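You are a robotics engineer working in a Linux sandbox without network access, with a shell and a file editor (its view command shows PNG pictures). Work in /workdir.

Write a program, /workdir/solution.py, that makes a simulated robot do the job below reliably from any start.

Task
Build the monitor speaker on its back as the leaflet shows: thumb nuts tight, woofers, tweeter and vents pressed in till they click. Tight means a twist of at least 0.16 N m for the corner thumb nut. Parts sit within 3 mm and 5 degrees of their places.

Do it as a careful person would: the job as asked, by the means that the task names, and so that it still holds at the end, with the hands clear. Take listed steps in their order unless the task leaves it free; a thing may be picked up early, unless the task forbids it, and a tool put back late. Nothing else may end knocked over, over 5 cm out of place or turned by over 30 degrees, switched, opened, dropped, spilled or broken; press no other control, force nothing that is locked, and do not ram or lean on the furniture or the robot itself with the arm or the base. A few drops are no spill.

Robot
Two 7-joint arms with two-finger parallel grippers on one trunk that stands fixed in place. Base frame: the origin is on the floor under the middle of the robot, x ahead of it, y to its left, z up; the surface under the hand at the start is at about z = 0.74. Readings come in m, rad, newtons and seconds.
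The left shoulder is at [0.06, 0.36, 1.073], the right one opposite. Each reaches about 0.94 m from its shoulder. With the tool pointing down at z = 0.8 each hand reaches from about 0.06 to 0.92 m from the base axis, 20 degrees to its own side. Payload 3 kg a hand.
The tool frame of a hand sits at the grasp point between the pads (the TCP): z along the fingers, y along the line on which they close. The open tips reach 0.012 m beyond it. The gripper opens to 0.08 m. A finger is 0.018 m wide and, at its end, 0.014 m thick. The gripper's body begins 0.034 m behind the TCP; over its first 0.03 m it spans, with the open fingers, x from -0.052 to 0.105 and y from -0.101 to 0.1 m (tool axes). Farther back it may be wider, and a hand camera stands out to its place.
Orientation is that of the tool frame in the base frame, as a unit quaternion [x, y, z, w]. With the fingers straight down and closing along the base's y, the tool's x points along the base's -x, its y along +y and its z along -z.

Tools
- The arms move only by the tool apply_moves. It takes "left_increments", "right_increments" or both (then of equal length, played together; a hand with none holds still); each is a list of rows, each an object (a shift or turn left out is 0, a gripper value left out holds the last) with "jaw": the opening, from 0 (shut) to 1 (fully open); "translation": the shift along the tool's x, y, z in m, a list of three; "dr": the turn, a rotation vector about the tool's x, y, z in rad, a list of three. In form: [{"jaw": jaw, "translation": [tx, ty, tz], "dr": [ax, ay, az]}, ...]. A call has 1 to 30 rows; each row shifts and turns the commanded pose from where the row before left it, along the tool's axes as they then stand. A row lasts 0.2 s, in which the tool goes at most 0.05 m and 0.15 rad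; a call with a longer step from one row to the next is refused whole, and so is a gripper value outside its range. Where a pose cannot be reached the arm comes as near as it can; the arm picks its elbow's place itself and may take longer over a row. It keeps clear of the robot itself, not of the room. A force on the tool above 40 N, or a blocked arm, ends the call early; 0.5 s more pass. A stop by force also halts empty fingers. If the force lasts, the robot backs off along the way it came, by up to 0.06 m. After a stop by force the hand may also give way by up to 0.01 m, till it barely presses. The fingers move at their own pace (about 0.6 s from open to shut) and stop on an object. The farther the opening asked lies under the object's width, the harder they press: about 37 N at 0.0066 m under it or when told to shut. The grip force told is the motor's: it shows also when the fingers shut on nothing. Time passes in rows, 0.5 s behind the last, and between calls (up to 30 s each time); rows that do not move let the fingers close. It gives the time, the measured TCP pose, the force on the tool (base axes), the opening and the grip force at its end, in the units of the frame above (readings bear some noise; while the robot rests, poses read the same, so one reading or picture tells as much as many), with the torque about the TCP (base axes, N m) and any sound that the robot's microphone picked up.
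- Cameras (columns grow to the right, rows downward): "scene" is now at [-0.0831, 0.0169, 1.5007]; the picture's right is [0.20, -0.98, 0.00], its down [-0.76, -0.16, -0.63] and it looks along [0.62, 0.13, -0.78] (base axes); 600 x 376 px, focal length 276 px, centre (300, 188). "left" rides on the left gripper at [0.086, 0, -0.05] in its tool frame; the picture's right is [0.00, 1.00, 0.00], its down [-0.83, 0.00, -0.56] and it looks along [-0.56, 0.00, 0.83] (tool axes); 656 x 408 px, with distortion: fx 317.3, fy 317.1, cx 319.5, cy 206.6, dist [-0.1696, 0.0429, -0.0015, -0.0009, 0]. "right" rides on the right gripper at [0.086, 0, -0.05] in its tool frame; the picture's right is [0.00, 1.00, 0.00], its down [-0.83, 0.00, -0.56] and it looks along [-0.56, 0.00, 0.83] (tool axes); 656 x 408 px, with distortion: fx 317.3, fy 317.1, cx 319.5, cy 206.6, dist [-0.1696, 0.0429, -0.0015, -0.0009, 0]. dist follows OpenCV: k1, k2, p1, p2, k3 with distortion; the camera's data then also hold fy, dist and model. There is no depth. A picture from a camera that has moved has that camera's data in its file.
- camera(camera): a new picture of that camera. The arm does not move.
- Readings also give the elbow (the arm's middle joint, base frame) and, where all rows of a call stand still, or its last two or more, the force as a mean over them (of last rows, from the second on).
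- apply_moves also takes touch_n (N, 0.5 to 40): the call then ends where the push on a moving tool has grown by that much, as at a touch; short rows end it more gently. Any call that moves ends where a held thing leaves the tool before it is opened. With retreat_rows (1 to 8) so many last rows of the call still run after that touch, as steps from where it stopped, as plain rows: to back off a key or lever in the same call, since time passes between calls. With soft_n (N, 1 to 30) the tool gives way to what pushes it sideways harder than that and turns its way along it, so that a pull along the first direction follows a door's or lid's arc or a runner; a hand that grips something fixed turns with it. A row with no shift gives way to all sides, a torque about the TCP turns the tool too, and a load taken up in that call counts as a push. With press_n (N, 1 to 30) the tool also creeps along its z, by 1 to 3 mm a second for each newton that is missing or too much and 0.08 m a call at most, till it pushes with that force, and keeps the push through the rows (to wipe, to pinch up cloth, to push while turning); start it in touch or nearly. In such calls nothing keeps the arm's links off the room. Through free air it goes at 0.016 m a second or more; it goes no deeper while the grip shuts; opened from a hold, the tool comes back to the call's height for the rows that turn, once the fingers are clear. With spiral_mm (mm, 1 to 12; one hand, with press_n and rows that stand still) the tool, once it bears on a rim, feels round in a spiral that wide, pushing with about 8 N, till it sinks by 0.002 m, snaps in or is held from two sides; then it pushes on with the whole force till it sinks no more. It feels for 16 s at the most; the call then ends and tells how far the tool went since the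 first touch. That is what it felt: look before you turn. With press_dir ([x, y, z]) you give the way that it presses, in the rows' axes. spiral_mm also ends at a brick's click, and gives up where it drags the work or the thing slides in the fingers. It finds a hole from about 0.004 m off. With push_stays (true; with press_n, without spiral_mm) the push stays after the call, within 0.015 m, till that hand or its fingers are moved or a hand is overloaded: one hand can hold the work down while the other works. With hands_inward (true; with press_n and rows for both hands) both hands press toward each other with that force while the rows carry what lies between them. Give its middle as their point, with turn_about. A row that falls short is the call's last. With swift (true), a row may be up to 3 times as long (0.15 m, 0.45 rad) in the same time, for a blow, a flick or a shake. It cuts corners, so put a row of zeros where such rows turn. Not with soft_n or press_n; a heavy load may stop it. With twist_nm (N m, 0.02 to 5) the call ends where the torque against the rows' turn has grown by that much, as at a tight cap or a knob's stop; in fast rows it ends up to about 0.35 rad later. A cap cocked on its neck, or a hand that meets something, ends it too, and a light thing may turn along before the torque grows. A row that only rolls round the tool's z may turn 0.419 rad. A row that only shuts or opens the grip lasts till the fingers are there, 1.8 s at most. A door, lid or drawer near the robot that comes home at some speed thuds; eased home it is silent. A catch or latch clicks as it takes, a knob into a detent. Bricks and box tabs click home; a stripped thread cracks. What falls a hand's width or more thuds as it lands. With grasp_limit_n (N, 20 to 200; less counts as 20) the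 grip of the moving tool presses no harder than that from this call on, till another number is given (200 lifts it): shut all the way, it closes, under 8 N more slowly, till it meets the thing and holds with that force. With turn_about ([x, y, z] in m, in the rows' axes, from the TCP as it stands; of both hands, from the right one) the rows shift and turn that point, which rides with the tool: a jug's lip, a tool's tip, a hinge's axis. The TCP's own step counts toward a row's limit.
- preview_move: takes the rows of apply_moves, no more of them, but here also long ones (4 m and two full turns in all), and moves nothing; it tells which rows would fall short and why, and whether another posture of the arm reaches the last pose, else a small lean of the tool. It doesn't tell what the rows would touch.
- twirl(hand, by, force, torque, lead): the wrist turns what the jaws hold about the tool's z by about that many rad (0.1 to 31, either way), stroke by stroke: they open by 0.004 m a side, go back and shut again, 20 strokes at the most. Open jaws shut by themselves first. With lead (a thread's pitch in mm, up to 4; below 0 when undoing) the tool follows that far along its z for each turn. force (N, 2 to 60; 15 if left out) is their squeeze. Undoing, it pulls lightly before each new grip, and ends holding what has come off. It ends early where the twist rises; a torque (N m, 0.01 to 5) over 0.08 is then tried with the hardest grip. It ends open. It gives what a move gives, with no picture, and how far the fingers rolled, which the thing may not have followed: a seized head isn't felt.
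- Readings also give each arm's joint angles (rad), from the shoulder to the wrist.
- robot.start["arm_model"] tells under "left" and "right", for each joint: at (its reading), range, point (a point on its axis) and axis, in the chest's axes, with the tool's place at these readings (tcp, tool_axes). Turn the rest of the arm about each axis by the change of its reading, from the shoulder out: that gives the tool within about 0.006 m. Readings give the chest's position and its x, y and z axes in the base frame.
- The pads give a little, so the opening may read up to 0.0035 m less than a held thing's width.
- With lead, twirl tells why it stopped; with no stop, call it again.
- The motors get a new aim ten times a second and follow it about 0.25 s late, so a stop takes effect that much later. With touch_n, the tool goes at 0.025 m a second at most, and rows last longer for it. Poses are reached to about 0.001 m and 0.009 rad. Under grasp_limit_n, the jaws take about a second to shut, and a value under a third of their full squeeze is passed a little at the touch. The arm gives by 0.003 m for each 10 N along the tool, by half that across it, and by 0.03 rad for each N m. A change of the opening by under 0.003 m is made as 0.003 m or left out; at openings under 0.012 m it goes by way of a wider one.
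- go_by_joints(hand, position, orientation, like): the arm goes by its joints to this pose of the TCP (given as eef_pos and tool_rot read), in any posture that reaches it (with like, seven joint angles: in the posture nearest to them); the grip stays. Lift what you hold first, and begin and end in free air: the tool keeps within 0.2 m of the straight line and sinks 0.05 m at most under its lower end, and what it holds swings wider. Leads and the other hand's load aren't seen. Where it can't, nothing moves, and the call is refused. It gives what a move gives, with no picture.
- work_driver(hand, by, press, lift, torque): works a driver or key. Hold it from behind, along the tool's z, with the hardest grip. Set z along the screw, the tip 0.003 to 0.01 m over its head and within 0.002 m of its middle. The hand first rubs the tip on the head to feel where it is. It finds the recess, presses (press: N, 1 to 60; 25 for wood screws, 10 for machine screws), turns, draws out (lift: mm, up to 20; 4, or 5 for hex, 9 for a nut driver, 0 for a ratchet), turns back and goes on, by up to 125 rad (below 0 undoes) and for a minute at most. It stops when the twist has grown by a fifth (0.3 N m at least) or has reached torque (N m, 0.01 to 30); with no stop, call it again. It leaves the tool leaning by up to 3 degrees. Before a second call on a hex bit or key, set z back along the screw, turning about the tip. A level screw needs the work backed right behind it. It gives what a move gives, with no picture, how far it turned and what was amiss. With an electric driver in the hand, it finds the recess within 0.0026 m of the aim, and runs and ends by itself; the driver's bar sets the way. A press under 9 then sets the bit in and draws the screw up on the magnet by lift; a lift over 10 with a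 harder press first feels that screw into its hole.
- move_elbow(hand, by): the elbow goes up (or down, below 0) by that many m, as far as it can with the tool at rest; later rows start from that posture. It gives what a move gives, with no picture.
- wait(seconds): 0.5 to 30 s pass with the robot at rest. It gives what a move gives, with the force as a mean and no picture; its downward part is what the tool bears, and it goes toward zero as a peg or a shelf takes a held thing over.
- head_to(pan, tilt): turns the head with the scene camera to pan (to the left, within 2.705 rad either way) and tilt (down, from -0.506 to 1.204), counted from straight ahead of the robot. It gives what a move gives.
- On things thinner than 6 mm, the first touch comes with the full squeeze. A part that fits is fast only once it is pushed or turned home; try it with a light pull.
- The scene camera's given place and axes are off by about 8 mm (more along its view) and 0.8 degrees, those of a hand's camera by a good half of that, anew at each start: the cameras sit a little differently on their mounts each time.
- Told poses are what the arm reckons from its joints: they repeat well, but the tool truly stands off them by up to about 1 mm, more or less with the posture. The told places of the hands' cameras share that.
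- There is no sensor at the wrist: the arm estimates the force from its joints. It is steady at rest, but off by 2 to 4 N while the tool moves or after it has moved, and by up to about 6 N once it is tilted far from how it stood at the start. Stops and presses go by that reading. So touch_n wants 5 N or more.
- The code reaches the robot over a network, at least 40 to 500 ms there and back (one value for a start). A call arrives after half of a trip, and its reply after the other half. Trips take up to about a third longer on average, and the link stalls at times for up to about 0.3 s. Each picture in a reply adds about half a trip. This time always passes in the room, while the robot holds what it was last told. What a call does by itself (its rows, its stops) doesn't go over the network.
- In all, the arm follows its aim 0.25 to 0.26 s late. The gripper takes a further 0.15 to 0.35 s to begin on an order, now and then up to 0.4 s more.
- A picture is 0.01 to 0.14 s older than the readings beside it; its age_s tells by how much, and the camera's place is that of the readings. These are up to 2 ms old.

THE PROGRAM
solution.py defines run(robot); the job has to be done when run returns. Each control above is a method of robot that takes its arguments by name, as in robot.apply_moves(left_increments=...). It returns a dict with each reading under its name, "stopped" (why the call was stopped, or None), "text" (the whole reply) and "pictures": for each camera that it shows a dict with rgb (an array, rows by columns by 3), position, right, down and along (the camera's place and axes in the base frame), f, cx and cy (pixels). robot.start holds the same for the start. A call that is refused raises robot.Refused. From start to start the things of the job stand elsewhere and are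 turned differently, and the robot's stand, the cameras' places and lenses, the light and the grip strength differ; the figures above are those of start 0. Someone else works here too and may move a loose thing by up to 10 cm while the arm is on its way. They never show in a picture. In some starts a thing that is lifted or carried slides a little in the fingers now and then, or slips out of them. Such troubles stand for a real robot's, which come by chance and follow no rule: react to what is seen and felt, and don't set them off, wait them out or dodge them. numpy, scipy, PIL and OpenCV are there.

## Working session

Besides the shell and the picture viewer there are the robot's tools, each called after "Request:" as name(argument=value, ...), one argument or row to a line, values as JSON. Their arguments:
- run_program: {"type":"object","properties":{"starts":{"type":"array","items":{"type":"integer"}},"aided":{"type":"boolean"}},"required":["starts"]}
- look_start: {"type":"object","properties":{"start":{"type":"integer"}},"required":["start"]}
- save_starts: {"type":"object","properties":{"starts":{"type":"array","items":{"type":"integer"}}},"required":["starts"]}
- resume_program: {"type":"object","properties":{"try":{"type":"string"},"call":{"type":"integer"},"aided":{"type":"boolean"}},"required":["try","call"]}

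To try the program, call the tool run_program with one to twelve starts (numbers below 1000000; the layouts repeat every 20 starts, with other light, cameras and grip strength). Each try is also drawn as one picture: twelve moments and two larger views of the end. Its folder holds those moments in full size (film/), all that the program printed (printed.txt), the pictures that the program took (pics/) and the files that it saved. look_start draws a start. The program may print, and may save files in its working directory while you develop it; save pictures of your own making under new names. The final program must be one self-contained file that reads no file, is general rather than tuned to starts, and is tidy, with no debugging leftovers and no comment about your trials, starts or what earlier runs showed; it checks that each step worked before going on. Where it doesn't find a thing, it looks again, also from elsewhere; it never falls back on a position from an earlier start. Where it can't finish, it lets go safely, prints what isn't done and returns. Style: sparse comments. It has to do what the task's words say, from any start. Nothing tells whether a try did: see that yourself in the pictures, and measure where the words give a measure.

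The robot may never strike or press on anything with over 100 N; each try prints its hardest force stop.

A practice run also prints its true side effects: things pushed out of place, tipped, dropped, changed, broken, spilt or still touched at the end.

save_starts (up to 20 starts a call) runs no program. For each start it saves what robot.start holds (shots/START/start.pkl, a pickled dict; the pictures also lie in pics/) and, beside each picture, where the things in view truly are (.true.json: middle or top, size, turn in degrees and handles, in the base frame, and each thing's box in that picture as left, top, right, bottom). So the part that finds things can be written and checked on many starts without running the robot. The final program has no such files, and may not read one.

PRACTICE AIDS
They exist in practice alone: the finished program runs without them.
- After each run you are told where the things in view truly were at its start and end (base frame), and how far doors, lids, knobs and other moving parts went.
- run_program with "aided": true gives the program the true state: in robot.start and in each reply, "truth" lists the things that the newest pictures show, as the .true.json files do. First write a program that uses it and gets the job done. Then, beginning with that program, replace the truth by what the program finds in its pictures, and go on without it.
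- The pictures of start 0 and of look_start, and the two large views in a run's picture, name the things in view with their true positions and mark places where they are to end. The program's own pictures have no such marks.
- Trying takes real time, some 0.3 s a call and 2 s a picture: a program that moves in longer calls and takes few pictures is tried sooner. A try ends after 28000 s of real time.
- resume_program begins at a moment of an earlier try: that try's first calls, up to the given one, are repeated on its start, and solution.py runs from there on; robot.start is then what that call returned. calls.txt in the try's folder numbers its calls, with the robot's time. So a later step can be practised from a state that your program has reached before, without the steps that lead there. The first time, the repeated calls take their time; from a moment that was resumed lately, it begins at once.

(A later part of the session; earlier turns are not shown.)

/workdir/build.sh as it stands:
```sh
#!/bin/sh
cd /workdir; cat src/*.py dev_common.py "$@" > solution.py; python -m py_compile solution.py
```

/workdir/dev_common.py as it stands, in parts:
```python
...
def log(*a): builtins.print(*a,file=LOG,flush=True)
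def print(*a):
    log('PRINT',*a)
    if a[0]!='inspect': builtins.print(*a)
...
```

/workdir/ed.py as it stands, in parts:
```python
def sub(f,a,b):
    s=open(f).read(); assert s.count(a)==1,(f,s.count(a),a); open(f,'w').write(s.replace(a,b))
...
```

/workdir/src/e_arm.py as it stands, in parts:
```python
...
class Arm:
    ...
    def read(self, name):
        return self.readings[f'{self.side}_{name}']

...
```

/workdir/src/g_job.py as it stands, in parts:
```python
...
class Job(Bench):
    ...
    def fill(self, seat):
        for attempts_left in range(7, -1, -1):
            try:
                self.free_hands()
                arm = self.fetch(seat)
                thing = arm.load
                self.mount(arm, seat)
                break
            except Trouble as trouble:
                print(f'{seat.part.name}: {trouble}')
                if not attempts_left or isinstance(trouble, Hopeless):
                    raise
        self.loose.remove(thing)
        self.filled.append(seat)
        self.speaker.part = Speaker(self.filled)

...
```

```bash
cd /workdir && cat dev_common.py && cat sumd.sh && cat ed.py && ls *.sh
```

```text
import pickle,os,time,traceback,builtins
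np.set_printoptions(precision=2,suppress=True,linewidth=170)
LOG=open('log.txt','w'); NPIC=[0]; NCALL=[0]; JOB=[None]; QUIET=[0]
def log(*a): builtins.print(*a,file=LOG,flush=True)
def print(*a):
    log('PRINT',*a)
    if a[0]!='inspect': builtins.print(*a)
def pstr(T): return '%s %s'%((T[:3,3]*1e3).round(1),(rotvec(T[:3,:3])/DEG).round(1))
def pid(p): return ('speaker',[ALLSEATS.index(s) for s in p.filled]) if isinstance(p,Speaker) else ('rack',[(b.T,b.half) for b in p.solids]) if isinstance(p,Rack) else ('pad',p.block.half[:2]*1e3) if isinstance(p,Pad) and p is not PAD else [k for k,v in globals().items() if v is p and k.isupper()][0]
ALLSEATS=[s for st in STEPS for s in st]
def keep(view,item=None):
    os.makedirs('dbg',exist_ok=True)
    if not hasattr(view,'n'):
        NPIC[0]+=1; view.n=NPIC[0]; view.items=[]
    if item: view.items.append((pid(item[0]),item[1],[(b.T,b.half,b.round) for b in item[2]]))
    pickle.dump(dict(pic=view.pic,fix=inv(view.told)@view.T,tool=view.tool,gap=view.gap,white=view.white,items=view.items[-3:],side=view.side),open('dbg/%03d.pkl'%view.n,'wb'))
    return view.n
_call=Arm.call
def call(a,control,**k):
    NCALL[0]+=1
    try: r=_call(a,control,**k)
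    except Trouble as t: log('  #%d'%NCALL[0],control,'TROUBLE',t,a.pose[:3,3]*1e3,a.readings['text'].split('head pan')[-1][22:].replace('\n','|')); raise
    if control=='camera': a.lastpic=r['pictures'][a.side]
    else:
        extra=r['text'].split('head pan')[-1].split('\n',1)[1:]; extra=extra[0].replace('\n',' | ') if extra else ''
        extra=extra.replace('; the commanded pose now lies on the row\'s line, as far along as the tool got','').replace('the force on the tool changed by as much as was asked','TOUCH')
        import re; extra=re.sub(r'stops so far.*? N( \| )?','',extra).replace('; the commanded pose is now the measured one','').replace(' (left hand)','').replace(' (right hand)','')
        n=len(k.get(a.side+'_increments',()))
        log('  #%d %.0fs'%(NCALL[0],r['t']),a.side[0],control if not n else 'x%d'%n,' '.join('%s=%.3g'%(x[:5],y) for x,y in k.items() if isinstance(y,(int,float))),(a.pose[:3,3]*1e3).round(1),'%.1f'%(yaw_and_lean(a.pose)[0]/DEG),np.round(a.read('force')),'g%.1f %.0fN'%(a.gap*1e3,a.read('finger_force')),'m%.2f'%a.read('moment')[2],'J%.1f,%.1f'%(a.read('joint angles')[2],a.read('joint angles')[4]),extra)
    return r
Arm.call=call
_look=Arm.look
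def look(a):
    v=_look(a); v.pic=a.lastpic; v.gap=a.gap; v.side=a.side; keep(v); return v
Arm.look=look
_locate,_held=locate,locate_held
def locate(view,part,T,radius=0.008,turn=0.0,freedom=ON_TABLE,solids=()):
    f=_locate(view,part,T,radius,turn,freedom,solids)
    if not QUIET[0]: log(' loc',keep(view,(part,f.T,solids)),part.name,(f.T[:3,3]-T[:3,3])*1e3,rotvec(f.T[:3,:3]@T[:3,:3].T)/DEG,'%.2f n%d'%(f.share,f.count))
    return f
def locate_held(view,part,T,tool,freedom,solids=()):
    f=_held(view,part,T,tool,freedom,solids)
    log(' held',keep(view,(part,f.T,solids)),part.name,pstr(inv(tool)@f.T@inv(T)@tool),'%.2f n%d'%(f.share,f.count)); return f
_find=Plan.find
def find(s,part,count=1,*a):
    QUIET[0]=1; r=_find(s,part,count,*a); QUIET[0]=0
    log(' find',part.name,count,[(T[:2,3].round(3).tolist(),round(yaw_of(T)/DEG)) for T in r]); return r
Plan.find=find
def save_state(j):
    def th(t): return t and (pid(t.part),t.T,t.slot)
    os.makedirs('state',exist_ok=True)
    pickle.dump(dict(arms=[(a.lens_fix,a.white,a.aim) for a in j.arms],speaker=j.speaker.T,rack=j.rack.T,leaflet=j.leaflet and j.leaflet.T,loose=[th(t) for t in j.loose if t.state!='lost'],filled=[ALLSEATS.index(s) for s in j.filled],clutter=j.clutter,room=j.room),open('state/%d.pkl'%NCALL[0],'wb'))
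def traced(cls,name):
    f=getattr(cls,name)
    def g(s,*a,**k):
        if name=='fill': save_state(s); log('======',NCALL[0],a[0].part.name,a[0].T[:2,3]*1e3)
        else: log('--',name,*[x.side if isinstance(x,Arm) else x.part.name if isinstance(x,Thing) else '' for x in a])
        r=f(s,*a,**k)
        if name in('watch','sway_down','calibrate'): log('   ->',r*1e3 if name=='watch' else r,pstr(inv(s.speaker.T)@a[0].load.T) if name!='calibrate' else pstr(a[0].lens_fix))
        return r
    setattr(cls,name,g)
for n in 'fill pick relay hand_over approach aim_at sway_down watch tighten inspect press_home look_for survey set_down calibrate retrieve hunt'.split(): traced(Job,n)
_hi,_hf=Hunt.__init__,Hunt.find
def hi(s,views,part,things,strangers):
    s.inputs=dict(views=[v.n for v in views],part=pid(part),things=[(pid(t.part),t.T) for t in things],strangers=strangers); _hi(s,views,part,things,strangers)
def hf(s,middle,half,likely=()):
    m,T=_hf(s,middle,half,likely); os.makedirs('hunts',exist_ok=True); c=apply(T,(s.part.points.min(0)+s.part.points.max(0))/2)
    tr=[x for x in JOB[0].arms[0].readings.get('truth',[]) if s.part.name in x['name']]
    pickle.dump(dict(s.inputs,middle=np.array(middle),half=half,likely=likely,T=T,merit=m,truth=tr),open('hunts/%d.pkl'%NCALL[0],'wb'))
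    tr=min(tr,key=lambda x:norm(x['centre']-c)) if tr else None
    log('PRINT hunt #%d'%NCALL[0],s.part.name,len(s.views),'merit %.2f'%m,(c*1e3).round(),'tilt %.0f'%(np.arccos(T[2,2])/DEG),tr and (((c-tr['centre'])*1e3).round(),tr['tilt'])); return m,T
Hunt.__init__,Hunt.find=hi,hf
RESUME=None
_begin=Job.begin
def begin(j):
    JOB[0]=j
    if not RESUME: return _begin(j)
    n=max(k for k in [int(f[:-4]) for f in os.listdir('/workdir/runs/%s/state'%RESUME[0])] if k<=RESUME[1])
    d=pickle.load(open('/workdir/runs/%s/state/%d.pkl'%(RESUME[0],n),'rb')); NCALL[0]=RESUME[1]
    for a,x in zip(j.arms,d['arms']): a.lens_fix,a.white,a.aim=x
    j.filled=[ALLSEATS[i] for i in d['filled']]; j.speaker=Thing(Speaker(j.filled),d['speaker']); j.rack=Thing(Rack([]),d['rack'])
    j.leaflet=None if d['leaflet'] is None else Thing(LEAFLET,d['leaflet']); j.loose=[Thing(globals()[p],T,s) for p,T,s in d['loose']]; j.clutter,j.room=d['clutter'],d['room']; j.strangers=j.clutter
    if n!=RESUME[1]:
        h=pickle.load(open('/workdir/runs/%s/hunts/%d.pkl'%RESUME,'rb')); name=globals()[h['part']].name
        t=max((t for t in j.loose if t.part.name==name),key=lambda t:min(norm(t.p-T[:3,3]) for p,T in h['things']))
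        t.T,t.state,t.part=h['T'],'askew',globals()[h['part']]; j.speaker.T=h['things'][0][1]
        for a in j.arms: a.aim=a.pose
    f=Job.fill; Job.fill=lambda s,seat: None if seat in s.filled else f(s,seat)
Job.begin=begin
_run=run
def run(robot):
    t=time.time()
    try: _run(robot)
    except Exception: log(traceback.format_exc()); builtins.print(traceback.format_exc()[-600:])
    log('real %.0f'%(time.time()-t))
#!/bin/sh
for r in runs/$1*; do echo $r; grep -n "PRINT\|^======\|^-- \(survey\|relay\|hand_over\)\|Traceback" $r/log.txt | grep -v "inspect\|slipped out" | sed 's/array//; s/PRINT //; s/  */ /g; s/====== \([0-9]*\) \([a-z ]*\).*/\n@\1 \2/; s/^[0-9]*://; s/-- \([a-z_]*\).*/\1/; s/hunt \(#[0-9]*\) [a-z ]*/\1 v/; s/merit //; s/not done.*/NOT DONE/' | tr '\n' ';' | sed 's/;;/\n/g'; echo; done
def sub(f,a,b):
    s=open(f).read(); assert s.count(a)==1,(f,s.count(a),a); open(f,'w').write(s.replace(a,b))
def between(f,a,b,new):
    s=open(f).read(); i=s.index(a); k=s.index(b,i); open(f,'w').write(s[:i]+new+s[k:])
A,B,C,D,E,F,G=['/workdir/src/'+n+'.py' for n in 'a_geom b_vision c_parts d_find e_arm f_bench g_job'.split()]
build.sh
cc.sh
cut.sh
sumd.sh
```

```bash
cd /workdir && python - <<'E'
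from ed import *
sub(G,"""    except Trouble as trouble:
        print(f'stopped: {trouble}')""","""    except Exception as trouble:
        print(f'stopped: {trouble}')""")
s=open('dev_common.py').read()
s=s.replace("_run=run\n","""_build=Job.build
def build(j):
    try: _build(j)
    except Trouble: raise
    except Exception: log(traceback.format_exc()); builtins.print(traceback.format_exc()[-600:]); raise
Job.build=build
_run=run
""")
open('dev_common.py','w').write(s)
E
./build.sh; du -sh runs; df -h /workdir | tail -1
```

```text
8.3G	runs
/dev/vda        252G  9.8G   72G  12% /
```

Request:
run_program(
  starts=[130,131,132,133,134,135,136,137,138,139],
)

```text
start 130: the program ran to its end; ended at 1482 s after 722 calls; force stops 0; side effects: none; picture: runs/040_start130/film.png
truly, at the start (base frame, m): speaker frame middle [0.624, 0.191, 0.792], turned -153.0 degrees; crossover board middle [0.417, -0.09, 0.75], turned 86.0 degrees; damping pad middle [0.424, 0.488, 0.755], turned 56.0 degrees; damping pad middle [0.368, 0.372, 0.755], turned -149.0 degrees; long side board middle [0.614, 0.435, 0.783], turned -79.0 degrees; long side board middle [0.659, 0.444, 0.783], turned -79.0 degrees; short side board middle [0.559, 0.483, 0.783], turned -79.0 degrees; short side board middle [0.582, 0.369, 0.783], turned -79.0 degrees; front baffle middle [0.411, 0.178, 0.758], turned -86.0 degrees; corner thumb nut middle [0.624, -0.218, 0.747], turned -47.0 degrees; corner thumb nut middle [0.333, -0.051, 0.747], turned 164.0 degrees; corner thumb nut middle [0.484, -0.235, 0.747], turned -89.0 degrees; corner thumb nut middle [0.389, -0.255, 0.747], turned 134.0 degrees; tweeter middle [0.364, 0.011, 0.752], turned -70.0 degrees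; bass vent middle [0.602, -0.001, 0.751], turned -97.0 degrees; bass vent middle [0.375, -0.173, 0.751], turned 6.0 degrees
truly, at the end (base frame, m): speaker frame middle [0.623, 0.194, 0.792], turned -151.0 degrees; long side board middle [0.6, 0.237, 0.789], turned 29.0 degrees; short side board middle [0.532, 0.144, 0.789], turned -61.0 degrees; front baffle middle [0.624, 0.194, 0.828], turned -151.0 degrees; corner thumb nut middle [0.508, 0.187, 0.84], turned -22.0 degrees; corner thumb nut middle [0.737, 0.202, 0.84], turned -118.0 degrees; corner thumb nut middle [0.555, 0.101, 0.84], turned -60.0 degrees; corner thumb nut middle [0.69, 0.287, 0.84], turned 153.0 degrees; tweeter middle [0.624, 0.194, 0.829], turned -36.0 degrees; bass vent middle [0.607, 0.225, 0.822], turned -45.0 degrees; bass vent middle [0.641, 0.162, 0.822], turned -77.0 degrees; woofer middle [0.678, 0.224, 0.822], turned 126.0 degrees; woofer middle [0.57, 0.164, 0.822], turned -66.0 degrees; top panel middle [0.37, -0.64, 0.758], turned -90.0 degrees; contact board middle [0.452, -0.64, 0.745], turned -90.0 degrees; white piano key middle [0.423, -0.465, 0.752], turned -88.0 degrees
the speaker is built

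start 131: the program ran to its end; ended at 1559 s after 743 calls; force stops 0; side effects: none; picture: runs/040_start131/film.png
truly, at the start (base frame, m): speaker frame middle [0.604, 0.088, 0.792], turned -7.0 degrees; crossover board middle [0.384, -0.118, 0.75], turned 150.0 degrees; damping pad middle [0.373, 0.358, 0.755], turned 56.0 degrees; damping pad middle [0.4, 0.261, 0.755], turned 34.0 degrees; long side board middle [0.576, 0.295, 0.783], turned -100.0 degrees; long side board middle [0.62, 0.287, 0.783], turned -100.0 degrees; short side board middle [0.541, 0.36, 0.783], turned -100.0 degrees; short side board middle [0.521, 0.246, 0.783], turned -100.0 degrees; front baffle middle [0.4, 0.087, 0.758], turned -90.0 degrees; corner thumb nut middle [0.42, -0.413, 0.747], turned -5.0 degrees; corner thumb nut middle [0.399, -0.195, 0.747], turned -99.0 degrees; corner thumb nut middle [0.349, -0.214, 0.747], turned 138.0 degrees; corner thumb nut middle [0.584, -0.133, 0.747], turned -96.0 degrees; tweeter middle [0.509, -0.151, 0.752], turned 101.0 degrees; bass vent middle [0.427, -0.254, 0.751], turned -129.0 degrees; bass vent middle [0.351, -0.349, 0.751], turned 66.0 degrees
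truly, at the end (base frame, m): speaker frame middle [0.604, 0.099, 0.792], turned -1.0 degrees; long side board middle [0.605, 0.148, 0.789], turned -1.0 degrees; long side board middle [0.602, 0.05, 0.789], turned -1.0 degrees; short side board middle [0.707, 0.097, 0.789], turned -91.0 degrees; short side board middle [0.5, 0.101, 0.789], turned -91.0 degrees; front baffle middle [0.604, 0.098, 0.828], turned 179.0 degrees; corner thumb nut middle [0.499, 0.052, 0.84], turned 19.0 degrees; corner thumb nut middle [0.709, 0.146, 0.84], turned -92.0 degrees; corner thumb nut middle [0.707, 0.048, 0.84], turned 142.0 degrees; corner thumb nut middle [0.501, 0.15, 0.84], turned -111.0 degrees; tweeter middle [0.604, 0.098, 0.829], turned 117.0 degrees; bass vent middle [0.604, 0.134, 0.822], turned -73.0 degrees; bass vent middle [0.603, 0.062, 0.822], turned 94.0 degrees; woofer middle [0.666, 0.097, 0.822], turned 33.0 degrees; woofer middle [0.542, 0.099, 0.822], turned -115.0 degrees; white piano key middle [0.423, -0.615, 0.752], turned -88.0 degrees
the speaker is built

start 132: the program ran to its end; ended at 1508 s after 725 calls; force stops 1, the hardest at 40 N; side effects: none; picture: runs/040_start132/film.png
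truly, at the start (base frame, m): speaker frame middle [0.604, 0.042, 0.792], turned -84.0 degrees; crossover board middle [0.355, -0.215, 0.75], turned -57.0 degrees; damping pad middle [0.45, 0.359, 0.755], turned -15.0 degrees; damping pad middle [0.354, 0.28, 0.755], turned 158.0 degrees; long side board middle [0.587, 0.306, 0.783], turned -86.0 degrees; long side board middle [0.632, 0.309, 0.783], turned -86.0 degrees; short side board middle [0.538, 0.36, 0.783], turned -86.0 degrees; short side board middle [0.547, 0.245, 0.783], turned -86.0 degrees; front baffle middle [0.404, 0.051, 0.758], turned -69.0 degrees; corner thumb nut middle [0.386, -0.378, 0.747], turned -23.0 degrees; corner thumb nut middle [0.434, -0.323, 0.747], turned -34.0 degrees; corner thumb nut middle [0.606, -0.345, 0.747], turned 70.0 degrees; corner thumb nut middle [0.57, -0.184, 0.747], turned 85.0 degrees; tweeter middle [0.42, -0.118, 0.752], turned -177.0 degrees; bass vent middle [0.727, -0.117, 0.751], turned -88.0 degrees; bass vent middle [0.502, -0.174, 0.751], turned 135.0 degrees
truly, at the end (base frame, m): speaker frame middle [0.604, 0.039, 0.792], turned -84.0 degrees; long side board middle [0.555, 0.035, 0.789], turned -84.0 degrees; short side board middle [0.615, -0.064, 0.789], turned 6.0 degrees; front baffle middle [0.604, 0.038, 0.828], turned -85.0 degrees; corner thumb nut middle [0.545, 0.138, 0.84], turned -10.0 degrees; corner thumb nut middle [0.663, -0.06, 0.84], turned -20.0 degrees; corner thumb nut middle [0.565, -0.069, 0.84], turned 78.0 degrees; corner thumb nut middle [0.642, 0.147, 0.84], turned 25.0 degrees; tweeter middle [0.604, 0.038, 0.829], turned -179.0 degrees; bass vent middle [0.64, 0.042, 0.822], turned -131.0 degrees; bass vent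 middle [0.569, 0.035, 0.822], turned -9.0 degrees; woofer middle [0.61, -0.023, 0.822], turned -147.0 degrees; woofer middle [0.599, 0.1, 0.822], turned -54.0 degrees; white piano key middle [0.423, -0.615, 0.752], turned -88.0 degrees; black piano key middle [0.443, -0.563, 0.752], turned -90.0 degrees; black piano key middle [0.443, -0.511, 0.752], turned -91.0 degrees
bass vent: the fingers missed the bass vent
the speaker is built

start 133: the program ran to its end; ended at 1892 s after 813 calls; force stops 0; side effects: none; picture: runs/040_start133/film.png
truly, at the start (base frame, m): speaker frame middle [0.573, 0.096, 0.792], turned -89.0 degrees; crossover board middle [0.384, -0.067, 0.75], turned 144.0 degrees; damping pad middle [0.417, 0.363, 0.755], turned -66.0 degrees; damping pad middle [0.689, 0.251, 0.755], turned 17.0 degrees; long side board middle [0.566, 0.34, 0.783], turned -87.0 degrees; long side board middle [0.611, 0.343, 0.783], turned -87.0 degrees; short side board middle [0.518, 0.396, 0.783], turned -87.0 degrees; short side board middle [0.524, 0.28, 0.783], turned -87.0 degrees; front baffle middle [0.383, 0.12, 0.758], turned -95.0 degrees; corner thumb nut middle [0.435, -0.212, 0.747], turned -128.0 degrees; corner thumb nut middle [0.566, -0.051, 0.747], turned -159.0 degrees; corner thumb nut middle [0.365, -0.18, 0.747], turned 109.0 degrees; corner thumb nut middle [0.7, -0.21, 0.747], turned -155.0 degrees; tweeter middle [0.614, -0.136, 0.752], turned -35.0 degrees; bass vent middle [0.681, 0.052, 0.751], turned 136.0 degrees; bass vent middle [0.349, -0.289, 0.751], turned 66.0 degrees
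truly, at the end (base frame, m): speaker frame middle [0.575, 0.094, 0.792], turned -90.0 degrees; long side board middle [0.526, 0.095, 0.789], turned -90.0 degrees; short side board middle [0.575, -0.009, 0.789], turned 0.0 degrees; front baffle middle [0.576, 0.094, 0.828], turned -90.0 degrees; corner thumb nut middle [0.527, 0.199, 0.84], turned -136.0 degrees; corner thumb nut middle [0.623, -0.01, 0.84], turned 127.0 degrees; corner thumb nut middle [0.625, 0.198, 0.84], turned 96.0 degrees; corner thumb nut middle [0.525, -0.009, 0.84], turned 134.0 degrees; tweeter middle [0.576, 0.094, 0.829], turned -10.0 degrees; bass vent middle [0.612, 0.094, 0.822], turned 14.0 degrees; bass vent middle [0.54, 0.094, 0.822], turned 132.0 degrees; woofer middle [0.576, 0.156, 0.822], turned -108.0 degrees; woofer middle [0.575, 0.032, 0.822], turned -122.0 degrees; white piano key middle [0.423, -0.565, 0.752], turned -88.0 degrees; top panel middle [0.37, -0.74, 0.758], turned -90.0 degrees; black piano key middle [0.443, -0.513, 0.752], turned -90.0 degrees
damping pad: it does not sit right
bass vent: the other hand did not get to it
bass vent: its seat is out of reach
the speaker is built

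start 134: the program ran to its end; ended at 1688 s after 703 calls; force stops 0; side effects: none; picture: runs/040_start134/film.png
truly, at the start (base frame, m): speaker frame middle [0.573, 0.149, 0.792], turned -16.0 degrees; crossover board middle [0.415, -0.309, 0.75], turned 174.0 degrees; damping pad middle [0.39, 0.472, 0.755], turned 65.0 degrees; damping pad middle [0.439, 0.36, 0.755], turned -90.0 degrees; long side board middle [0.575, 0.363, 0.783], turned -94.0 degrees; long side board middle [0.62, 0.36, 0.783], turned -94.0 degrees; short side board middle [0.534, 0.424, 0.783], turned -94.0 degrees; short side board middle [0.526, 0.308, 0.783], turned -94.0 degrees; front baffle middle [0.357, 0.13, 0.758], turned -90.0 degrees; corner thumb nut middle [0.449, 0.007, 0.747], turned 31.0 degrees; corner thumb nut middle [0.37, -0.021, 0.747], turned -63.0 degrees; corner thumb nut middle [0.477, -0.067, 0.747], turned -48.0 degrees; corner thumb nut middle [0.547, -0.138, 0.747], turned -174.0 degrees; tweeter middle [0.656, -0.102, 0.752], turned 35.0 degrees; bass vent middle [0.302, -0.115, 0.751], turned -117.0 degrees; bass vent middle [0.371, -0.119, 0.751], turned -175.0 degrees
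truly, at the end (base frame, m): speaker frame middle [0.576, 0.154, 0.792], turned -17.0 degrees; long side board middle [0.561, 0.107, 0.789], turned -17.0 degrees; short side board middle [0.476, 0.183, 0.789], turned -107.0 degrees; front baffle middle [0.576, 0.154, 0.828], turned 163.0 degrees; corner thumb nut middle [0.491, 0.231, 0.84], turned 57.0 degrees; corner thumb nut middle [0.661, 0.076, 0.84], turned -98.0 degrees; corner thumb nut middle [0.689, 0.17, 0.84], turned 21.0 degrees; corner thumb nut middle [0.462, 0.137, 0.84], turned 127.0 degrees; tweeter middle [0.576, 0.154, 0.829], turned 78.0 degrees; bass vent middle [0.587, 0.189, 0.822], turned -124.0 degrees; bass vent middle [0.566, 0.12, 0.822], turned -94.0 degrees; woofer middle [0.635, 0.136, 0.822], turned 149.0 degrees; woofer middle [0.517, 0.172, 0.822], turned 64.0 degrees; top panel middle [0.32, -0.69, 0.758], turned -90.0 degrees; white piano key middle [0.373, -0.515, 0.752], turned -88.0 degrees; contact board middle [0.402, -0.69, 0.745], turned -90.0 degrees
short side board: the short side board slipped out of the fingers
the speaker is built

start 135: the program ran to its end; ended at 1547 s after 661 calls; force stops 0; side effects: none; picture: runs/040_start135/film.png
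truly, at the start (base frame, m): speaker frame middle [0.61, 0.052, 0.792], turned -94.0 degrees; crossover board middle [0.741, -0.314, 0.75], turned 96.0 degrees; damping pad middle [0.427, 0.439, 0.755], turned -96.0 degrees; damping pad middle [0.484, 0.299, 0.755], turned 132.0 degrees; long side board middle [0.65, 0.347, 0.783], turned -80.0 degrees; long side board middle [0.694, 0.354, 0.783], turned -80.0 degrees; short side board middle [0.595, 0.396, 0.783], turned -80.0 degrees; short side board middle [0.615, 0.282, 0.783], turned -80.0 degrees; front baffle middle [0.456, 0.089, 0.758], turned -86.0 degrees; corner thumb nut middle [0.517, -0.305, 0.747], turned 91.0 degrees; corner thumb nut middle [0.397, -0.157, 0.747], turned -37.0 degrees; corner thumb nut middle [0.436, -0.34, 0.747], turned -55.0 degrees; corner thumb nut middle [0.446, -0.231, 0.747], turned -137.0 degrees; tweeter middle [0.403, -0.082, 0.752], turned 41.0 degrees; bass vent middle [0.615, -0.122, 0.751], turned 77.0 degrees; bass vent middle [0.637, -0.207, 0.751], turned -40.0 degrees
truly, at the end (base frame, m): speaker frame middle [0.615, 0.052, 0.792], turned -94.0 degrees; crossover board middle [0.616, 0.053, 0.764], turned 87.0 degrees; damping pad middle [0.619, 0.113, 0.769], turned -93.0 degrees; damping pad middle [0.613, -0.008, 0.769], turned 86.0 degrees; long side board middle [0.567, 0.056, 0.789], turned -94.0 degrees; long side board middle [0.664, 0.05, 0.789], turned -94.0 degrees; short side board middle [0.61, -0.051, 0.789], turned -4.0 degrees; short side board middle [0.622, 0.156, 0.789], turned -4.0 degrees; front baffle middle [0.616, 0.052, 0.828], turned -94.0 degrees; corner thumb nut middle [0.658, -0.055, 0.84], turned 99.0 degrees; corner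 thumb nut middle [0.671, 0.153, 0.84], turned -55.0 degrees; corner thumb nut middle [0.56, -0.049, 0.84], turned -45.0 degrees; corner thumb nut middle [0.573, 0.159, 0.84], turned -154.0 degrees; tweeter middle [0.616, 0.052, 0.829], turned 70.0 degrees; bass vent middle [0.622, -0.133, 0.751], turned 161.0 degrees; bass vent middle [0.652, 0.05, 0.822], turned -12.0 degrees
damping pad: it does not sit right
bass vent: the fingers missed the bass vent
bass vent: the fingers missed the bass vent
bass vent: the fingers missed the bass vent
bass vent: the fingers missed the bass vent
bass vent: the fingers missed the bass vent
bass vent: the fingers missed the bass vent
bass vent: the fingers missed the bass vent
bass vent: the fingers missed the bass vent
bass vent: the fingers missed the bass vent
stopped: the fingers missed the bass vent
not done: a bass vent is not fitted; a woofer is not fitted; a woofer is not fitted

start 136: the program ran to its end; ended at 425 s after 239 calls; force stops 0; side effects: none; picture: runs/040_start136/film.png
truly, at the start (base frame, m): speaker frame middle [0.56, -0.026, 0.792], turned -162.0 degrees; crossover board middle [0.459, -0.438, 0.75], turned -178.0 degrees; damping pad middle [0.348, 0.223, 0.755], turned -128.0 degrees; damping pad middle [0.666, 0.187, 0.755], turned 44.0 degrees; long side board middle [0.518, 0.254, 0.783], turned -86.0 degrees; long side board middle [0.563, 0.257, 0.783], turned -86.0 degrees; short side board middle [0.469, 0.309, 0.783], turned -86.0 degrees; short side board middle [0.478, 0.193, 0.783], turned -86.0 degrees; front baffle middle [0.337, -0.044, 0.758], turned -86.0 degrees; corner thumb nut middle [0.476, -0.168, 0.747], turned -66.0 degrees; corner thumb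 nut middle [0.319, -0.316, 0.747], turned -98.0 degrees; corner thumb nut middle [0.397, -0.282, 0.747], turned -64.0 degrees; corner thumb nut middle [0.468, -0.222, 0.747], turned 130.0 degrees; tweeter middle [0.35, -0.226, 0.752], turned 164.0 degrees; bass vent middle [0.564, -0.375, 0.751], turned -51.0 degrees; bass vent middle [0.534, -0.26, 0.751], turned -99.0 degrees
truly, at the end (base frame, m): speaker frame middle [0.56, -0.026, 0.792], turned -162.0 degrees; crossover board middle [0.561, -0.026, 0.764], turned -162.0 degrees; damping pad middle [0.5, -0.045, 0.769], turned -161.0 degrees; damping pad middle [0.62, -0.007, 0.769], turned 19.0 degrees; long side board middle [0.576, -0.072, 0.789], turned -162.0 degrees; long side board middle [0.563, 0.257, 0.783], turned -86.0 degrees; short side board middle [0.469, 0.308, 0.783], turned -86.0 degrees; short side board middle [0.478, 0.193, 0.783], turned -86.0 degrees; front baffle middle [0.337, -0.044, 0.758], turned -86.0 degrees; corner thumb nut middle [0.52, -0.179, 0.747], turned -98.0 degrees; corner thumb nut middle [0.319, -0.316, 0.747], turned -98.0 degrees; corner thumb nut middle [0.397, -0.282, 0.747], turned -64.0 degrees; corner thumb nut middle [0.468, -0.222, 0.747], turned 130.0 degrees; tweeter middle [0.35, -0.226, 0.752], turned 164.0 degrees; bass vent middle [0.564, -0.375, 0.751], turned -51.0 degrees; bass vent middle [0.534, -0.26, 0.751], turned -99.0 degrees
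long side board: the fingers missed the long side board
long side board: the fingers missed the long side board
long side board: the fingers missed the long side board
long side board: the fingers missed the long side board
long side board: the fingers missed the long side board
long side board: the fingers missed the long side board
long side board: the fingers missed the long side board
long side board: the fingers missed the long side board
stopped: the fingers missed the long side board
not done: a long side board is not fitted; a short side board is not fitted; a short side board is not fitted; a front baffle is not fitted; a thumb nut is not fitted; a thumb nut is not fitted; a thumb nut is not fitted; a thumb nut is not fitted; a tweeter is not fitted; a bass vent is not fitted; a bass vent is not fitted; a woofer is not fitted; a woofer is not fitted

start 137: the program ran to its end; ended at 1457 s after 679 calls; force stops 0; side effects: none; picture: runs/040_start137/film.png
truly, at the start (base frame, m): speaker frame middle [0.598, 0.111, 0.792], turned -90.0 degrees; crossover board middle [0.443, -0.06, 0.75], turned 106.0 degrees; damping pad middle [0.501, 0.429, 0.755], turned -9.0 degrees; damping pad middle [0.475, 0.327, 0.755], turned 62.0 degrees; long side board middle [0.643, 0.386, 0.783], turned -112.0 degrees; long side board middle [0.685, 0.369, 0.783], turned -112.0 degrees; short side board middle [0.623, 0.457, 0.783], turned -112.0 degrees; short side board middle [0.58, 0.349, 0.783], turned -112.0 degrees; front baffle middle [0.446, 0.147, 0.758], turned -97.0 degrees; corner thumb nut middle [0.511, -0.179, 0.747], turned 38.0 degrees; corner thumb nut middle [0.492, -0.233, 0.747], turned 77.0 degrees; corner thumb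 nut middle [0.551, -0.061, 0.747], turned -158.0 degrees; corner thumb nut middle [0.413, -0.195, 0.747], turned -66.0 degrees; tweeter middle [0.727, 0.066, 0.752], turned -110.0 degrees; bass vent middle [0.379, -0.133, 0.751], turned -155.0 degrees; bass vent middle [0.567, -0.271, 0.751], turned -158.0 degrees
truly, at the end (base frame, m): speaker frame middle [0.598, 0.109, 0.792], turned -92.0 degrees; damping pad middle [0.601, 0.171, 0.769], turned -92.0 degrees; damping pad middle [0.597, 0.048, 0.769], turned 87.0 degrees; long side board middle [0.55, 0.112, 0.789], turned -92.0 degrees; long side board middle [0.647, 0.108, 0.789], turned -92.0 degrees; short side board middle [0.602, 0.213, 0.789], turned -2.0 degrees; short side board middle [0.595, 0.006, 0.789], turned -2.0 degrees; front baffle middle [0.599, 0.109, 0.828], turned -92.0 degrees; corner thumb nut middle [0.553, 0.215, 0.84], turned 80.0 degrees; corner thumb nut middle [0.546, 0.007, 0.84], turned 78.0 degrees; corner thumb nut middle [0.644, 0.004, 0.84], turned 162.0 degrees; corner thumb nut middle [0.651, 0.212, 0.84], turned -90.0 degrees; tweeter middle [0.599, 0.109, 0.829], turned -6.0 degrees; bass vent middle [0.563, 0.11, 0.822], turned -11.0 degrees; bass vent middle [0.635, 0.108, 0.822], turned -15.0 degrees; woofer middle [0.596, 0.047, 0.822], turned 125.0 degrees
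the speaker is built

start 138: the program ran to its end; ended at 1899 s after 729 calls; force stops 0; side effects: none; picture: runs/040_start138/film.png
truly, at the start (base frame, m): speaker frame middle [0.563, 0.19, 0.792], turned -89.0 degrees; crossover board middle [0.393, -0.17, 0.75], turned 164.0 degrees; damping pad middle [0.394, 0.482, 0.755], turned 158.0 degrees; damping pad middle [0.395, 0.351, 0.755], turned 27.0 degrees; long side board middle [0.608, 0.439, 0.783], turned -102.0 degrees; long side board middle [0.652, 0.43, 0.783], turned -102.0 degrees; short side board middle [0.576, 0.505, 0.783], turned -102.0 degrees; short side board middle [0.552, 0.391, 0.783], turned -102.0 degrees; front baffle middle [0.393, 0.166, 0.758], turned -74.0 degrees; corner thumb nut middle [0.574, -0.143, 0.747], turned -105.0 degrees; corner thumb nut middle [0.6, 0.035, 0.747], turned 141.0 degrees; corner thumb nut middle [0.664, -0.081, 0.747], turned -138.0 degrees; corner thumb nut middle [0.392, -0.011, 0.747], turned 156.0 degrees; tweeter middle [0.695, -0.175, 0.752], turned -168.0 degrees; bass vent middle [0.656, 0.128, 0.751], turned 89.0 degrees; bass vent middle [0.526, 0.028, 0.751], turned 33.0 degrees
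truly, at the end (base frame, m): speaker frame middle [0.564, 0.189, 0.792], turned -90.0 degrees; long side board middle [0.515, 0.189, 0.789], turned -90.0 degrees; long side board middle [0.613, 0.189, 0.789], turned -90.0 degrees; short side board middle [0.565, 0.085, 0.789], turned 0.0 degrees; short side board middle [0.564, 0.292, 0.789], turned 0.0 degrees; front baffle middle [0.565, 0.188, 0.828], turned -90.0 degrees; corner thumb nut middle [0.613, 0.085, 0.84], turned -103.0 degrees; corner thumb nut middle [0.515, 0.293, 0.84], turned 61.0 degrees; corner thumb nut middle [0.515, 0.085, 0.84], turned 129.0 degrees; corner thumb nut middle [0.613, 0.293, 0.84], turned 132.0 degrees; tweeter middle [0.565, 0.188, 0.829], turned -146.0 degrees; bass vent middle [0.523, 0.024, 0.751], turned 132.0 degrees; woofer middle [0.479, 0.419, 0.759], turned -124.0 degrees; woofer middle [0.595, -0.074, 0.759], turned 106.0 degrees; top panel middle [0.37, -0.64, 0.758], turned -90.0 degrees; contact board middle [0.452, -0.64, 0.745], turned -90.0 degrees
damping pad: it does not sit right
damping pad: it does not sit right
damping pad: it does not sit right
damping pad: it does not sit right
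bass vent: the fingers missed the bass vent
bass vent: the fingers missed the bass vent
bass vent: the fingers missed the bass vent
bass vent: the fingers missed the bass vent
bass vent: the fingers missed the bass vent
bass vent: the fingers missed the bass vent
bass vent: the fingers missed the bass vent
bass vent: the fingers missed the bass vent
bass vent: the fingers missed the bass vent
stopped: the fingers missed the bass vent
not done: a bass vent is not fitted; a bass vent is not fitted; a woofer is not fitted; a woofer is not fitted

start 139: the program ran to its end; ended at 1915 s after 823 calls; force stops 0; side effects: none; picture: runs/040_start139/film.png
truly, at the start (base frame, m): speaker frame middle [0.608, 0.117, 0.792], turned -88.0 degrees; crossover board middle [0.745, 0.089, 0.75], turned 44.0 degrees; damping pad middle [0.484, 0.369, 0.755], turned 30.0 degrees; damping pad middle [0.391, 0.346, 0.755], turned 64.0 degrees; long side board middle [0.721, 0.403, 0.783], turned -93.0 degrees; long side board middle [0.766, 0.4, 0.783], turned -93.0 degrees; short side board middle [0.679, 0.463, 0.783], turned -93.0 degrees; short side board middle [0.673, 0.347, 0.783], turned -93.0 degrees; front baffle middle [0.445, 0.143, 0.758], turned -88.0 degrees; corner thumb nut middle [0.717, -0.174, 0.747], turned -1.0 degrees; corner thumb nut middle [0.638, -0.147, 0.747], turned -34.0 degrees; corner thumb nut middle [0.557, -0.062, 0.747], turned 20.0 degrees; corner thumb nut middle [0.492, -0.181, 0.747], turned -21.0 degrees; tweeter middle [0.69, -0.044, 0.752], turned 3.0 degrees; bass vent middle [0.484, -0.296, 0.751], turned -48.0 degrees; bass vent middle [0.75, -0.049, 0.751], turned -30.0 degrees
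truly, at the end (base frame, m): speaker frame middle [0.611, 0.115, 0.792], turned -90.0 degrees; long side board middle [0.562, 0.117, 0.789], turned -90.0 degrees; short side board middle [0.61, 0.012, 0.789], turned 0.0 degrees; short side board middle [0.612, 0.22, 0.789], turned -1.0 degrees; front baffle middle [0.611, 0.116, 0.828], turned -90.0 degrees; corner thumb nut middle [0.659, 0.011, 0.84], turned -4.0 degrees; corner thumb nut middle [0.561, 0.012, 0.84], turned -39.0 degrees; corner thumb nut middle [0.563, 0.22, 0.84], turned -147.0 degrees; corner thumb nut middle [0.661, 0.219, 0.84], turned -11.0 degrees; tweeter middle [0.611, 0.116, 0.829], turned -64.0 degrees; bass vent middle [0.647, 0.116, 0.822], turned 14.0 degrees; bass vent middle [0.575, 0.116, 0.822], turned -167.0 degrees; woofer middle [0.611, 0.178, 0.822], turned 69.0 degrees; woofer middle [0.611, 0.054, 0.822], turned 2.0 degrees; top panel middle [0.42, -0.69, 0.758], turned -90.0 degrees; panel rest middle [0.42, -0.69, 0.747], turned -90.0 degrees
damping pad: it does not sit right
damping pad: it does not sit right
damping pad: it does not sit right
damping pad: it does not sit right
damping pad: it does not sit right
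the speaker is built
```

```bash
cd /workdir; for s in 135 136 138; do echo == $s; grep -n -B12 "PRINT.*fingers missed" runs/040_start$s/log.txt | head -42 | cut -c1-220; done
```

```text
== 135
200-PRINT inspect damping pad [-1.8  0.1  0.2 -0.2  0.1  1. ] 0.4 1.0 72
201--- relay bass vent 
202--- pick right bass vent 
203-  #148 296s l x3  [614.1 108.7 930.4] -92.6 [ 2. -1.  1.] g66.0 0N m-0.03 J0.2,-0.0 
204-  #149 299s l x14  [ 297.4  598.7 1048.3] 0.3 [ 2. -4.  2.] g66.0 0N m0.06 J-0.3,-0.2 
205-  #150 303s r x13  [ 614.8 -121.4  931. ] 76.7 [ 0. -0.  1.] g58.0 0N m-0.03 J0.3,-0.1 
206-  #151 309s r x3 touch=12 [ 615.1 -121.9  800.4] 76.6 [-1.  1.  2.] g58.0 0N m-0.15 J0.2,-0.2 
207- loc 33 bass vent [ 0.46 -1.15  0.  ] [-0. -0.  0.] 0.89 n59
208-  #153 311s r x1 touch=12 [ 615.  -123.5  775.3] 76.6 [-0.  0.  2.] g58.0 0N m-0.08 J0.2,-0.3 
209-  #154 312s r x5 touch=8 [ 615.  -123.9  755.9] 76.6 [-1. -0.  2.] g58.0 0N m-0.03 J0.2,-0.3 
210-  #155 314s r x1 grasp=200 [ 615.2 -123.9  755.8] 76.6 [ 0. -0.  4.] g15.9 36N m-0.03 J0.2,-0.3 
211-  #156 316s r x1  [ 614.9 -123.9  755.8] 76.6 [-1.  0.  2.] g57.6 0N m-0.05 J0.2,-0.3 
212:PRINT bass vent: the fingers missed the bass vent
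--
775-  #589 1406s l move_elbow by=0.3 [ 299.3  599.4 1049.9] 0.1 [ 1. -2.  1.] g9.5 0N m0.14 J-0.4,-0.3 
776-  #590 1410s r x14  [ 615.5 -123.6  929.8] 91.9 [-1. -1.  2.] g57.8 0N m-0.05 J0.2,0.3 
777-  #591 1416s r x3 touch=12 [ 616.3 -123.6  802. ] 91.6 [-1.  0.  2.] g57.8 0N m-0.03 J0.2,0.3 
778- loc 91 bass vent [ 2.25 -0.48  0.  ] [ 0.   -0.    1.59] 0.81 n51
779- loc 91 bass vent [ 2.26 -0.47  0.  ] [-0.   -0.    1.54] 0.81 n51
780-  #593 1418s r x1 touch=12 [ 618.8 -124.   776.9] 93.3 [-2.  0.  2.] g57.8 0N m0.00 J0.2,0.3 
781-  #594 1418s r x1  [ 618.7 -123.9  777.1] 93.2 [-2.  0.  2.] g57.8 0N m0.01 J0.2,0.3 
782-  #595 1419s r x1  [ 618.6 -123.9  778.1] 93.2 [-2.  0.  1.] g57.8 0N m-0.03 J0.2,0.3 
783-  #596 1420s r x1  [ 617.6 -123.9  777.1] 93.2 [-1.  0.  2.] g57.8 0N m-0.04 J0.2,0.3 
784-  #597 1422s r x5 touch=8 [ 618.1 -123.8  757.3] 93.3 [-2. -0.  2.] g57.8 0N m-0.01 J0.2,0.3 
785-  #598 1424s r x1 grasp=200 [ 618.  -123.9  757.4] 93.2 [-2. -1.  1.] g15.8 35N m-0.01 J0.2,0.2 
786-  #599 1426s r x1  [ 618.  -123.9  757.4] 93.2 [-2. -1.  1.] g58.3 0N m-0.01 J0.2,0.2 
787:PRINT bass vent: the fingers missed the bass vent
788--- relay bass vent 
789--- pick right bass vent 
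790-  #600 1428s r x4  [ 617.6 -123.5  930.3] 93.1 [-1. -1.  1.] g58.3 0N m0.01 J0.3,0.2 
791-  #601 1434s r x3 touch=12 [ 617.5 -123.3  802.3] 93.2 [-2. -0.  3.] g58.3 0N m0.00 J0.3,0.2 
792- loc 92 bass vent [ 4.22 -2.99  0.  ] [-0.    0.   -0.35] 0.33 n20
793- loc 92 bass vent [-3.91 -2.23  0.  ] [ 0.   -0.   14.41] 0.97 n59
794-  #603 1436s r x3 touch=12 [ 618.7 -126.2  777.7] 107.6 [-1. -1.  2.] g58.3 0N m-0.12 J0.3,0.1 
795-  #604 1438s r x5 touch=8 [ 618.3 -126.2  757.7] 107.6 [-2. -1.  3.] g58.3 0N m-0.12 J0.3,0.1 
796-  #605 1439s r x1 grasp=200 [ 618.  -126.2  757.4] 107.6 [-2. -1.  2.] g15.8 35N m-0.14 J0.3,0.1 
797-  #606 1440s r x1  [ 618.  -126.2  757.4] 107.6 [-2. -1.  2.] g58.3 0N m-0.15 J0.3,0.1 
798:PRINT bass vent: the fingers missed the bass vent
799--- relay bass vent 
800--- pick right bass vent 
801-  #607 1443s r x4  [ 618.1 -125.8  929.7] 107.6 [-1. -1.  2.] g58.3 0N m-0.08 J0.3,0.2 
802-  #608 1444s r x3  [ 618.2 -125.2  929.7] 92.5 [-0. -1.  2.] g58.3 0N m-0.12 J0.3,0.2 
== 136
236--- pick left long side board 
237-  #170 326s r x17  [ 298.  -600.9 1048.2] -0.0 [ 0.  0. -0.] g80.0 0N m0.16 J-0.3,-0.2 
238-  #171 327s l x2  [576.5 -71.  928.7] -161.6 [-0. -0. -1.] g15.7 0N m-0.05 J0.5,-0.3 
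239-  #172 330s l x10  [474.8 251.9 927.6] -85.7 [ 0. -0. -1.] g23.7 0N m0.01 J0.3,0.1 
240-  #173 331s l x1 touch=12 [475.  251.5 926. ] -85.9 [-0.  0. -0.] g23.7 0N m0.05 J0.3,0.1 
241- loc 36 board rack [-0.02  0.34  0.  ] [0.   0.   0.08] 0.65 n310
242-  #175 335s l x3 touch=12 [474.7 251.5 830.9] -85.4 [-1.  0.  1.] g23.7 0N m0.10 J0.2,-0.1 
243-  #176 336s l x1  [473.5 251.5 831.7] -85.4 [ 0.  1. -0.] g23.7 0N m0.07 J0.2,-0.1 
244-  #177 337s l x1  [473.4 251.5 831.6] -85.4 [-0.  0.  0.] g23.7 0N m0.10 J0.2,-0.1 
245-  #178 338s l x5 touch=8 [473.9 251.3 812. ] -85.4 [ 0. -1. -1.] g23.7 0N m0.18 J0.2,-0.2 
246-  #179 340s l x1 grasp=200 [473.8 251.2 812. ] -85.4 [ 0. -1. -1.] g0.0 25N m0.17 J0.2,-0.2 
247-  #180 341s l x1  [473.9 251.2 812.1] -85.4 [ 0. -1. -1.] g24.0 0N m0.17 J0.2,-0.2 
248:PRINT long side board: the fingers missed the long side board
249--- pick left long side board 
250-  #181 342s l x3  [474.1 250.4 929.3] -85.4 [ 1. -0.  0.] g24.0 0N m-0.14 J0.3,0.1 
251-  #182 343s l x1 touch=12 [474.  250.5 927.2] -85.4 [ 1. -0.  1.] g24.0 0N m0.04 J0.3,0.0 
252- loc 37 board rack [-0.29  0.2   0.  ] [0.   0.   0.06] 0.64 n322
253-  #184 347s l x3 touch=12 [473.5 251.1 831.8] -85.4 [-1.  0.  0.] g24.0 0N m0.10 J0.2,-0.1 
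254-  #185 349s l x5 touch=8 [473.9 251.  812.2] -85.4 [ 1. -1.  1.] g24.0 0N m0.09 J0.2,-0.2 
255-  #186 350s l x1 grasp=200 [474.  251.  812.1] -85.4 [ 1. -1.  1.] g0.0 26N m0.09 J0.2,-0.2 
256-  #187 351s l x1  [474.  251.  812.1] -85.4 [ 1. -1.  1.] g24.0 0N m0.09 J0.2,-0.2 
257:PRINT long side board: the fingers missed the long side board
258--- pick left long side board 
259-  #188 352s l x3  [473.4 251.3 928.8] -85.4 [ 0. -0. -1.] g24.0 0N m-0.03 J0.3,0.1 
260-  #189 353s l x1 touch=12 [473.6 251.1 926.9] -85.4 [ 0. -0. -0.] g24.0 0N m0.10 J0.3,0.1 
261- loc 38 board rack [0.01 0.06 0.  ] [0.   0.   0.04] 0.65 n325
262-  #191 358s l x3 touch=12 [473.6 251.1 831.9] -85.4 [ 0.  1. -0.] g24.0 0N m0.16 J0.3,-0.1 
263-  #192 359s l x1  [473.6 251.2 832. ] -85.4 [ 0.  1. -0.] g24.0 0N m0.16 J0.3,-0.1 
264-  #193 359s l x1  [473.5 251.1 833.3] -85.4 [1. 1. 0.] g24.0 0N m0.09 J0.3,-0.1 
265-  #194 361s l x5 touch=8 [472.8 251.4 812.5] -85.4 [-0.  1. -1.] g24.0 0N m0.12 J0.2,-0.2 
266-  #195 362s l x1 grasp=200 [472.8 251.4 812.6] -85.4 [-1.  1. -1.] g0.0 25N m0.12 J0.2,-0.2 
267-  #196 363s l x1  [472.8 251.4 812.6] -85.4 [-1.  1. -0.] g24.0 0N m0.12 J0.2,-0.2 
268:PRINT long side board: the fingers missed the long side board
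269--- pick left long side board 
270-  #197 364s l x3  [472.3 251.5 930.1] -85.4 [ 0.  0. -1.] g24.0 0N m-0.13 J0.3,0.1 
271-  #198 365s l x1 touch=12 [472.7 251.6 928. ] -85.4 [-0. -0.  0.] g24.0 0N m0.00 J0.3,0.1 
272- loc 39 board rack [-0.23  0.11  0.  ] [ 0.    0.   -0.03] 0.63 n332
273-  #200 370s l x3 touch=12 [472.4 250.9 832.6] -85.4 [ 1. -1.  1.] g24.0 0N m0.07 J0.3,-0.1 
274-  #201 371s l x1  [472.4 251.  832.7] -85.4 [ 1. -1.  1.] g24.0 0N m0.07 J0.3,-0.1 
275-  #202 371s l x1  [472.4 251.  832.8] -85.4 [ 1. -1.  1.] g24.0 0N m0.08 J0.3,-0.1 
276-  #203 372s l x1  [473.  251.9 832.8] -85.4 [ 1. -0.  1.] g24.0 0N m-0.01 J0.3,-0.1 
277-  #204 374s l x5 touch=8 [473.2 251.7 813.8] -85.4 [ 1.  1. -0.] g24.0 0N m0.03 J0.2,-0.2 
== 138
323--- pick left bass vent 
324-  #222 503s l x3  [639.9   1.4 929.5] -120.4 [-0. -1.  0.] g32.0 0N m0.01 J0.2,-0.4 
325-  #223 505s l x3  [526.5  29.5 929.8] -117.4 [0. 0. 1.] g58.1 0N m-0.05 J0.2,-0.4 
326-  #224 511s l x3 touch=12 [527.4  28.4 802. ] -117.4 [ 1. -1.  1.] g58.1 0N m0.09 J0.2,-0.6 
327- loc 46 bass vent [-0.46 -0.6   0.  ] [-0.   -0.    0.17] 0.96 n66
328-  #226 514s l x1 touch=12 [526.1  28.2 776.7] -117.4 [0. 0. 1.] g58.1 0N m-0.05 J0.1,-0.6 
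329-  #227 515s l x1  [526.7  27.8 777.3] -116.9 [0. 1. 0.] g58.1 0N m-0.11 J0.1,-0.6 
330-  #228 516s l x1  [526.7  27.7 777.3] -116.9 [0. 1. 1.] g58.1 0N m-0.12 J0.1,-0.6 
331-  #229 517s l x1  [526.7  27.7 777.3] -116.9 [0. 1. 1.] g58.1 0N m-0.11 J0.1,-0.6 
332-  #230 519s l x5 touch=8 [526.4  27.4 757.5] -116.9 [ 0. -2.  0.] g58.1 0N m0.02 J0.1,-0.6 
333-  #231 521s l x1 grasp=200 [526.3  27.5 757.6] -116.9 [ 0. -2.  0.] g16.0 33N m0.02 J0.1,-0.6 
334-  #232 523s l x1  [526.3  27.5 757.6] -116.9 [ 0. -1. -0.] g58.5 0N m0.02 J0.1,-0.6 
335:PRINT bass vent: the fingers missed the bass vent
--
876-  #650 1713s r x2 touch=9 [565.1 189.1 883.6] 89.5 [ 2.  1. -1.] g21.8 0N m-0.05 J0.3,-0.2 
877-====== 650 bass vent [  0. -36.]
878--- relay bass vent 
879--- pick right bass vent 
880-  #651 1716s r x2  [565.5 189.1 930.5] 89.5 [ 0. -0. -1.] g21.8 0N m-0.03 J0.3,-0.2 
881-  #652 1718s r x8  [524.4  24.3 930.2] 47.1 [ 1.  1. -1.] g57.8 0N m0.05 J0.2,-0.0 
882-  #653 1725s r x3 touch=12 [524.6  24.7 802.3] 47.2 [ 2. -0. -0.] g57.8 0N m0.14 J0.1,-0.1 
883- loc 103 bass vent [0.81 0.98 0.  ] [0.   0.   0.23] 0.89 n54
884-  #655 1728s r x1 touch=12 [525.1  26.1 776.9] 47.2 [ 1. -1.  1.] g57.8 0N m0.10 J0.1,-0.1 
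885-  #656 1730s r x5 touch=8 [525.6  26.3 757.4] 47.2 [ 1. -1.  1.] g57.8 0N m0.05 J0.1,-0.1 
886-  #657 1731s r x1 grasp=200 [525.8  26.3 757.8] 47.2 [ 1. -1.  3.] g16.0 33N m0.03 J0.1,-0.1 
887-  #658 1734s r x1  [525.7  26.2 757.4] 47.2 [ 2. -1.  0.] g57.5 0N m0.03 J0.1,-0.1 
888:PRINT bass vent: the fingers missed the bass vent
--
901--- pick right bass vent 
902-  #667 1756s r x10  [522.8  24.4 930. ] 47.5 [ 1. -0.  1.] g57.5 0N m-0.04 J0.3,-0.1 
903-  #668 1762s r x3 touch=12 [523.1  25.5 802.1] 47.3 [ 1. -0.  1.] g57.5 0N m-0.02 J0.1,-0.2 
904- loc 107 bass vent [0.12 0.73 0.  ] [-0.   -0.    0.86] 0.62 n36
905- loc 107 bass vent [0.15 0.71 0.  ] [ 0.  -0.   0.8] 0.64 n37
906-  #670 1765s r x1 touch=12 [523.8  25.6 777.6] 48.2 [ 3.  0. -1.] g57.5 0N m-0.11 J0.1,-0.2 
907-  #671 1766s r x1  [523.8  25.5 777.5] 48.2 [ 3.  0. -1.] g57.5 0N m-0.09 J0.1,-0.2 
908-  #672 1768s r x1  [523.8  25.5 777.5] 48.2 [ 3.  0. -1.] g57.5 0N m-0.09 J0.1,-0.2 
909-  #673 1769s r x1  [523.   25.4 777.2] 47.9 [ 0.  0. -0.] g57.5 0N m-0.16 J0.1,-0.2 
910-  #674 1771s r x5 touch=8 [523.4  26.  757.4] 47.9 [ 1. -0.  1.] g57.5 0N m0.06 J0.1,-0.2 
911-  #675 1772s r x1 grasp=200 [523.3  26.  757.4] 47.9 [ 1. -0.  1.] g16.0 33N m0.05 J0.1,-0.2 
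912-  #676 1775s r x1  [523.3  26.  757.4] 47.9 [ 1. -0.  1.] g57.8 0N m0.07 J0.1,-0.2 
913:PRINT bass vent: the fingers missed the bass vent
--
```

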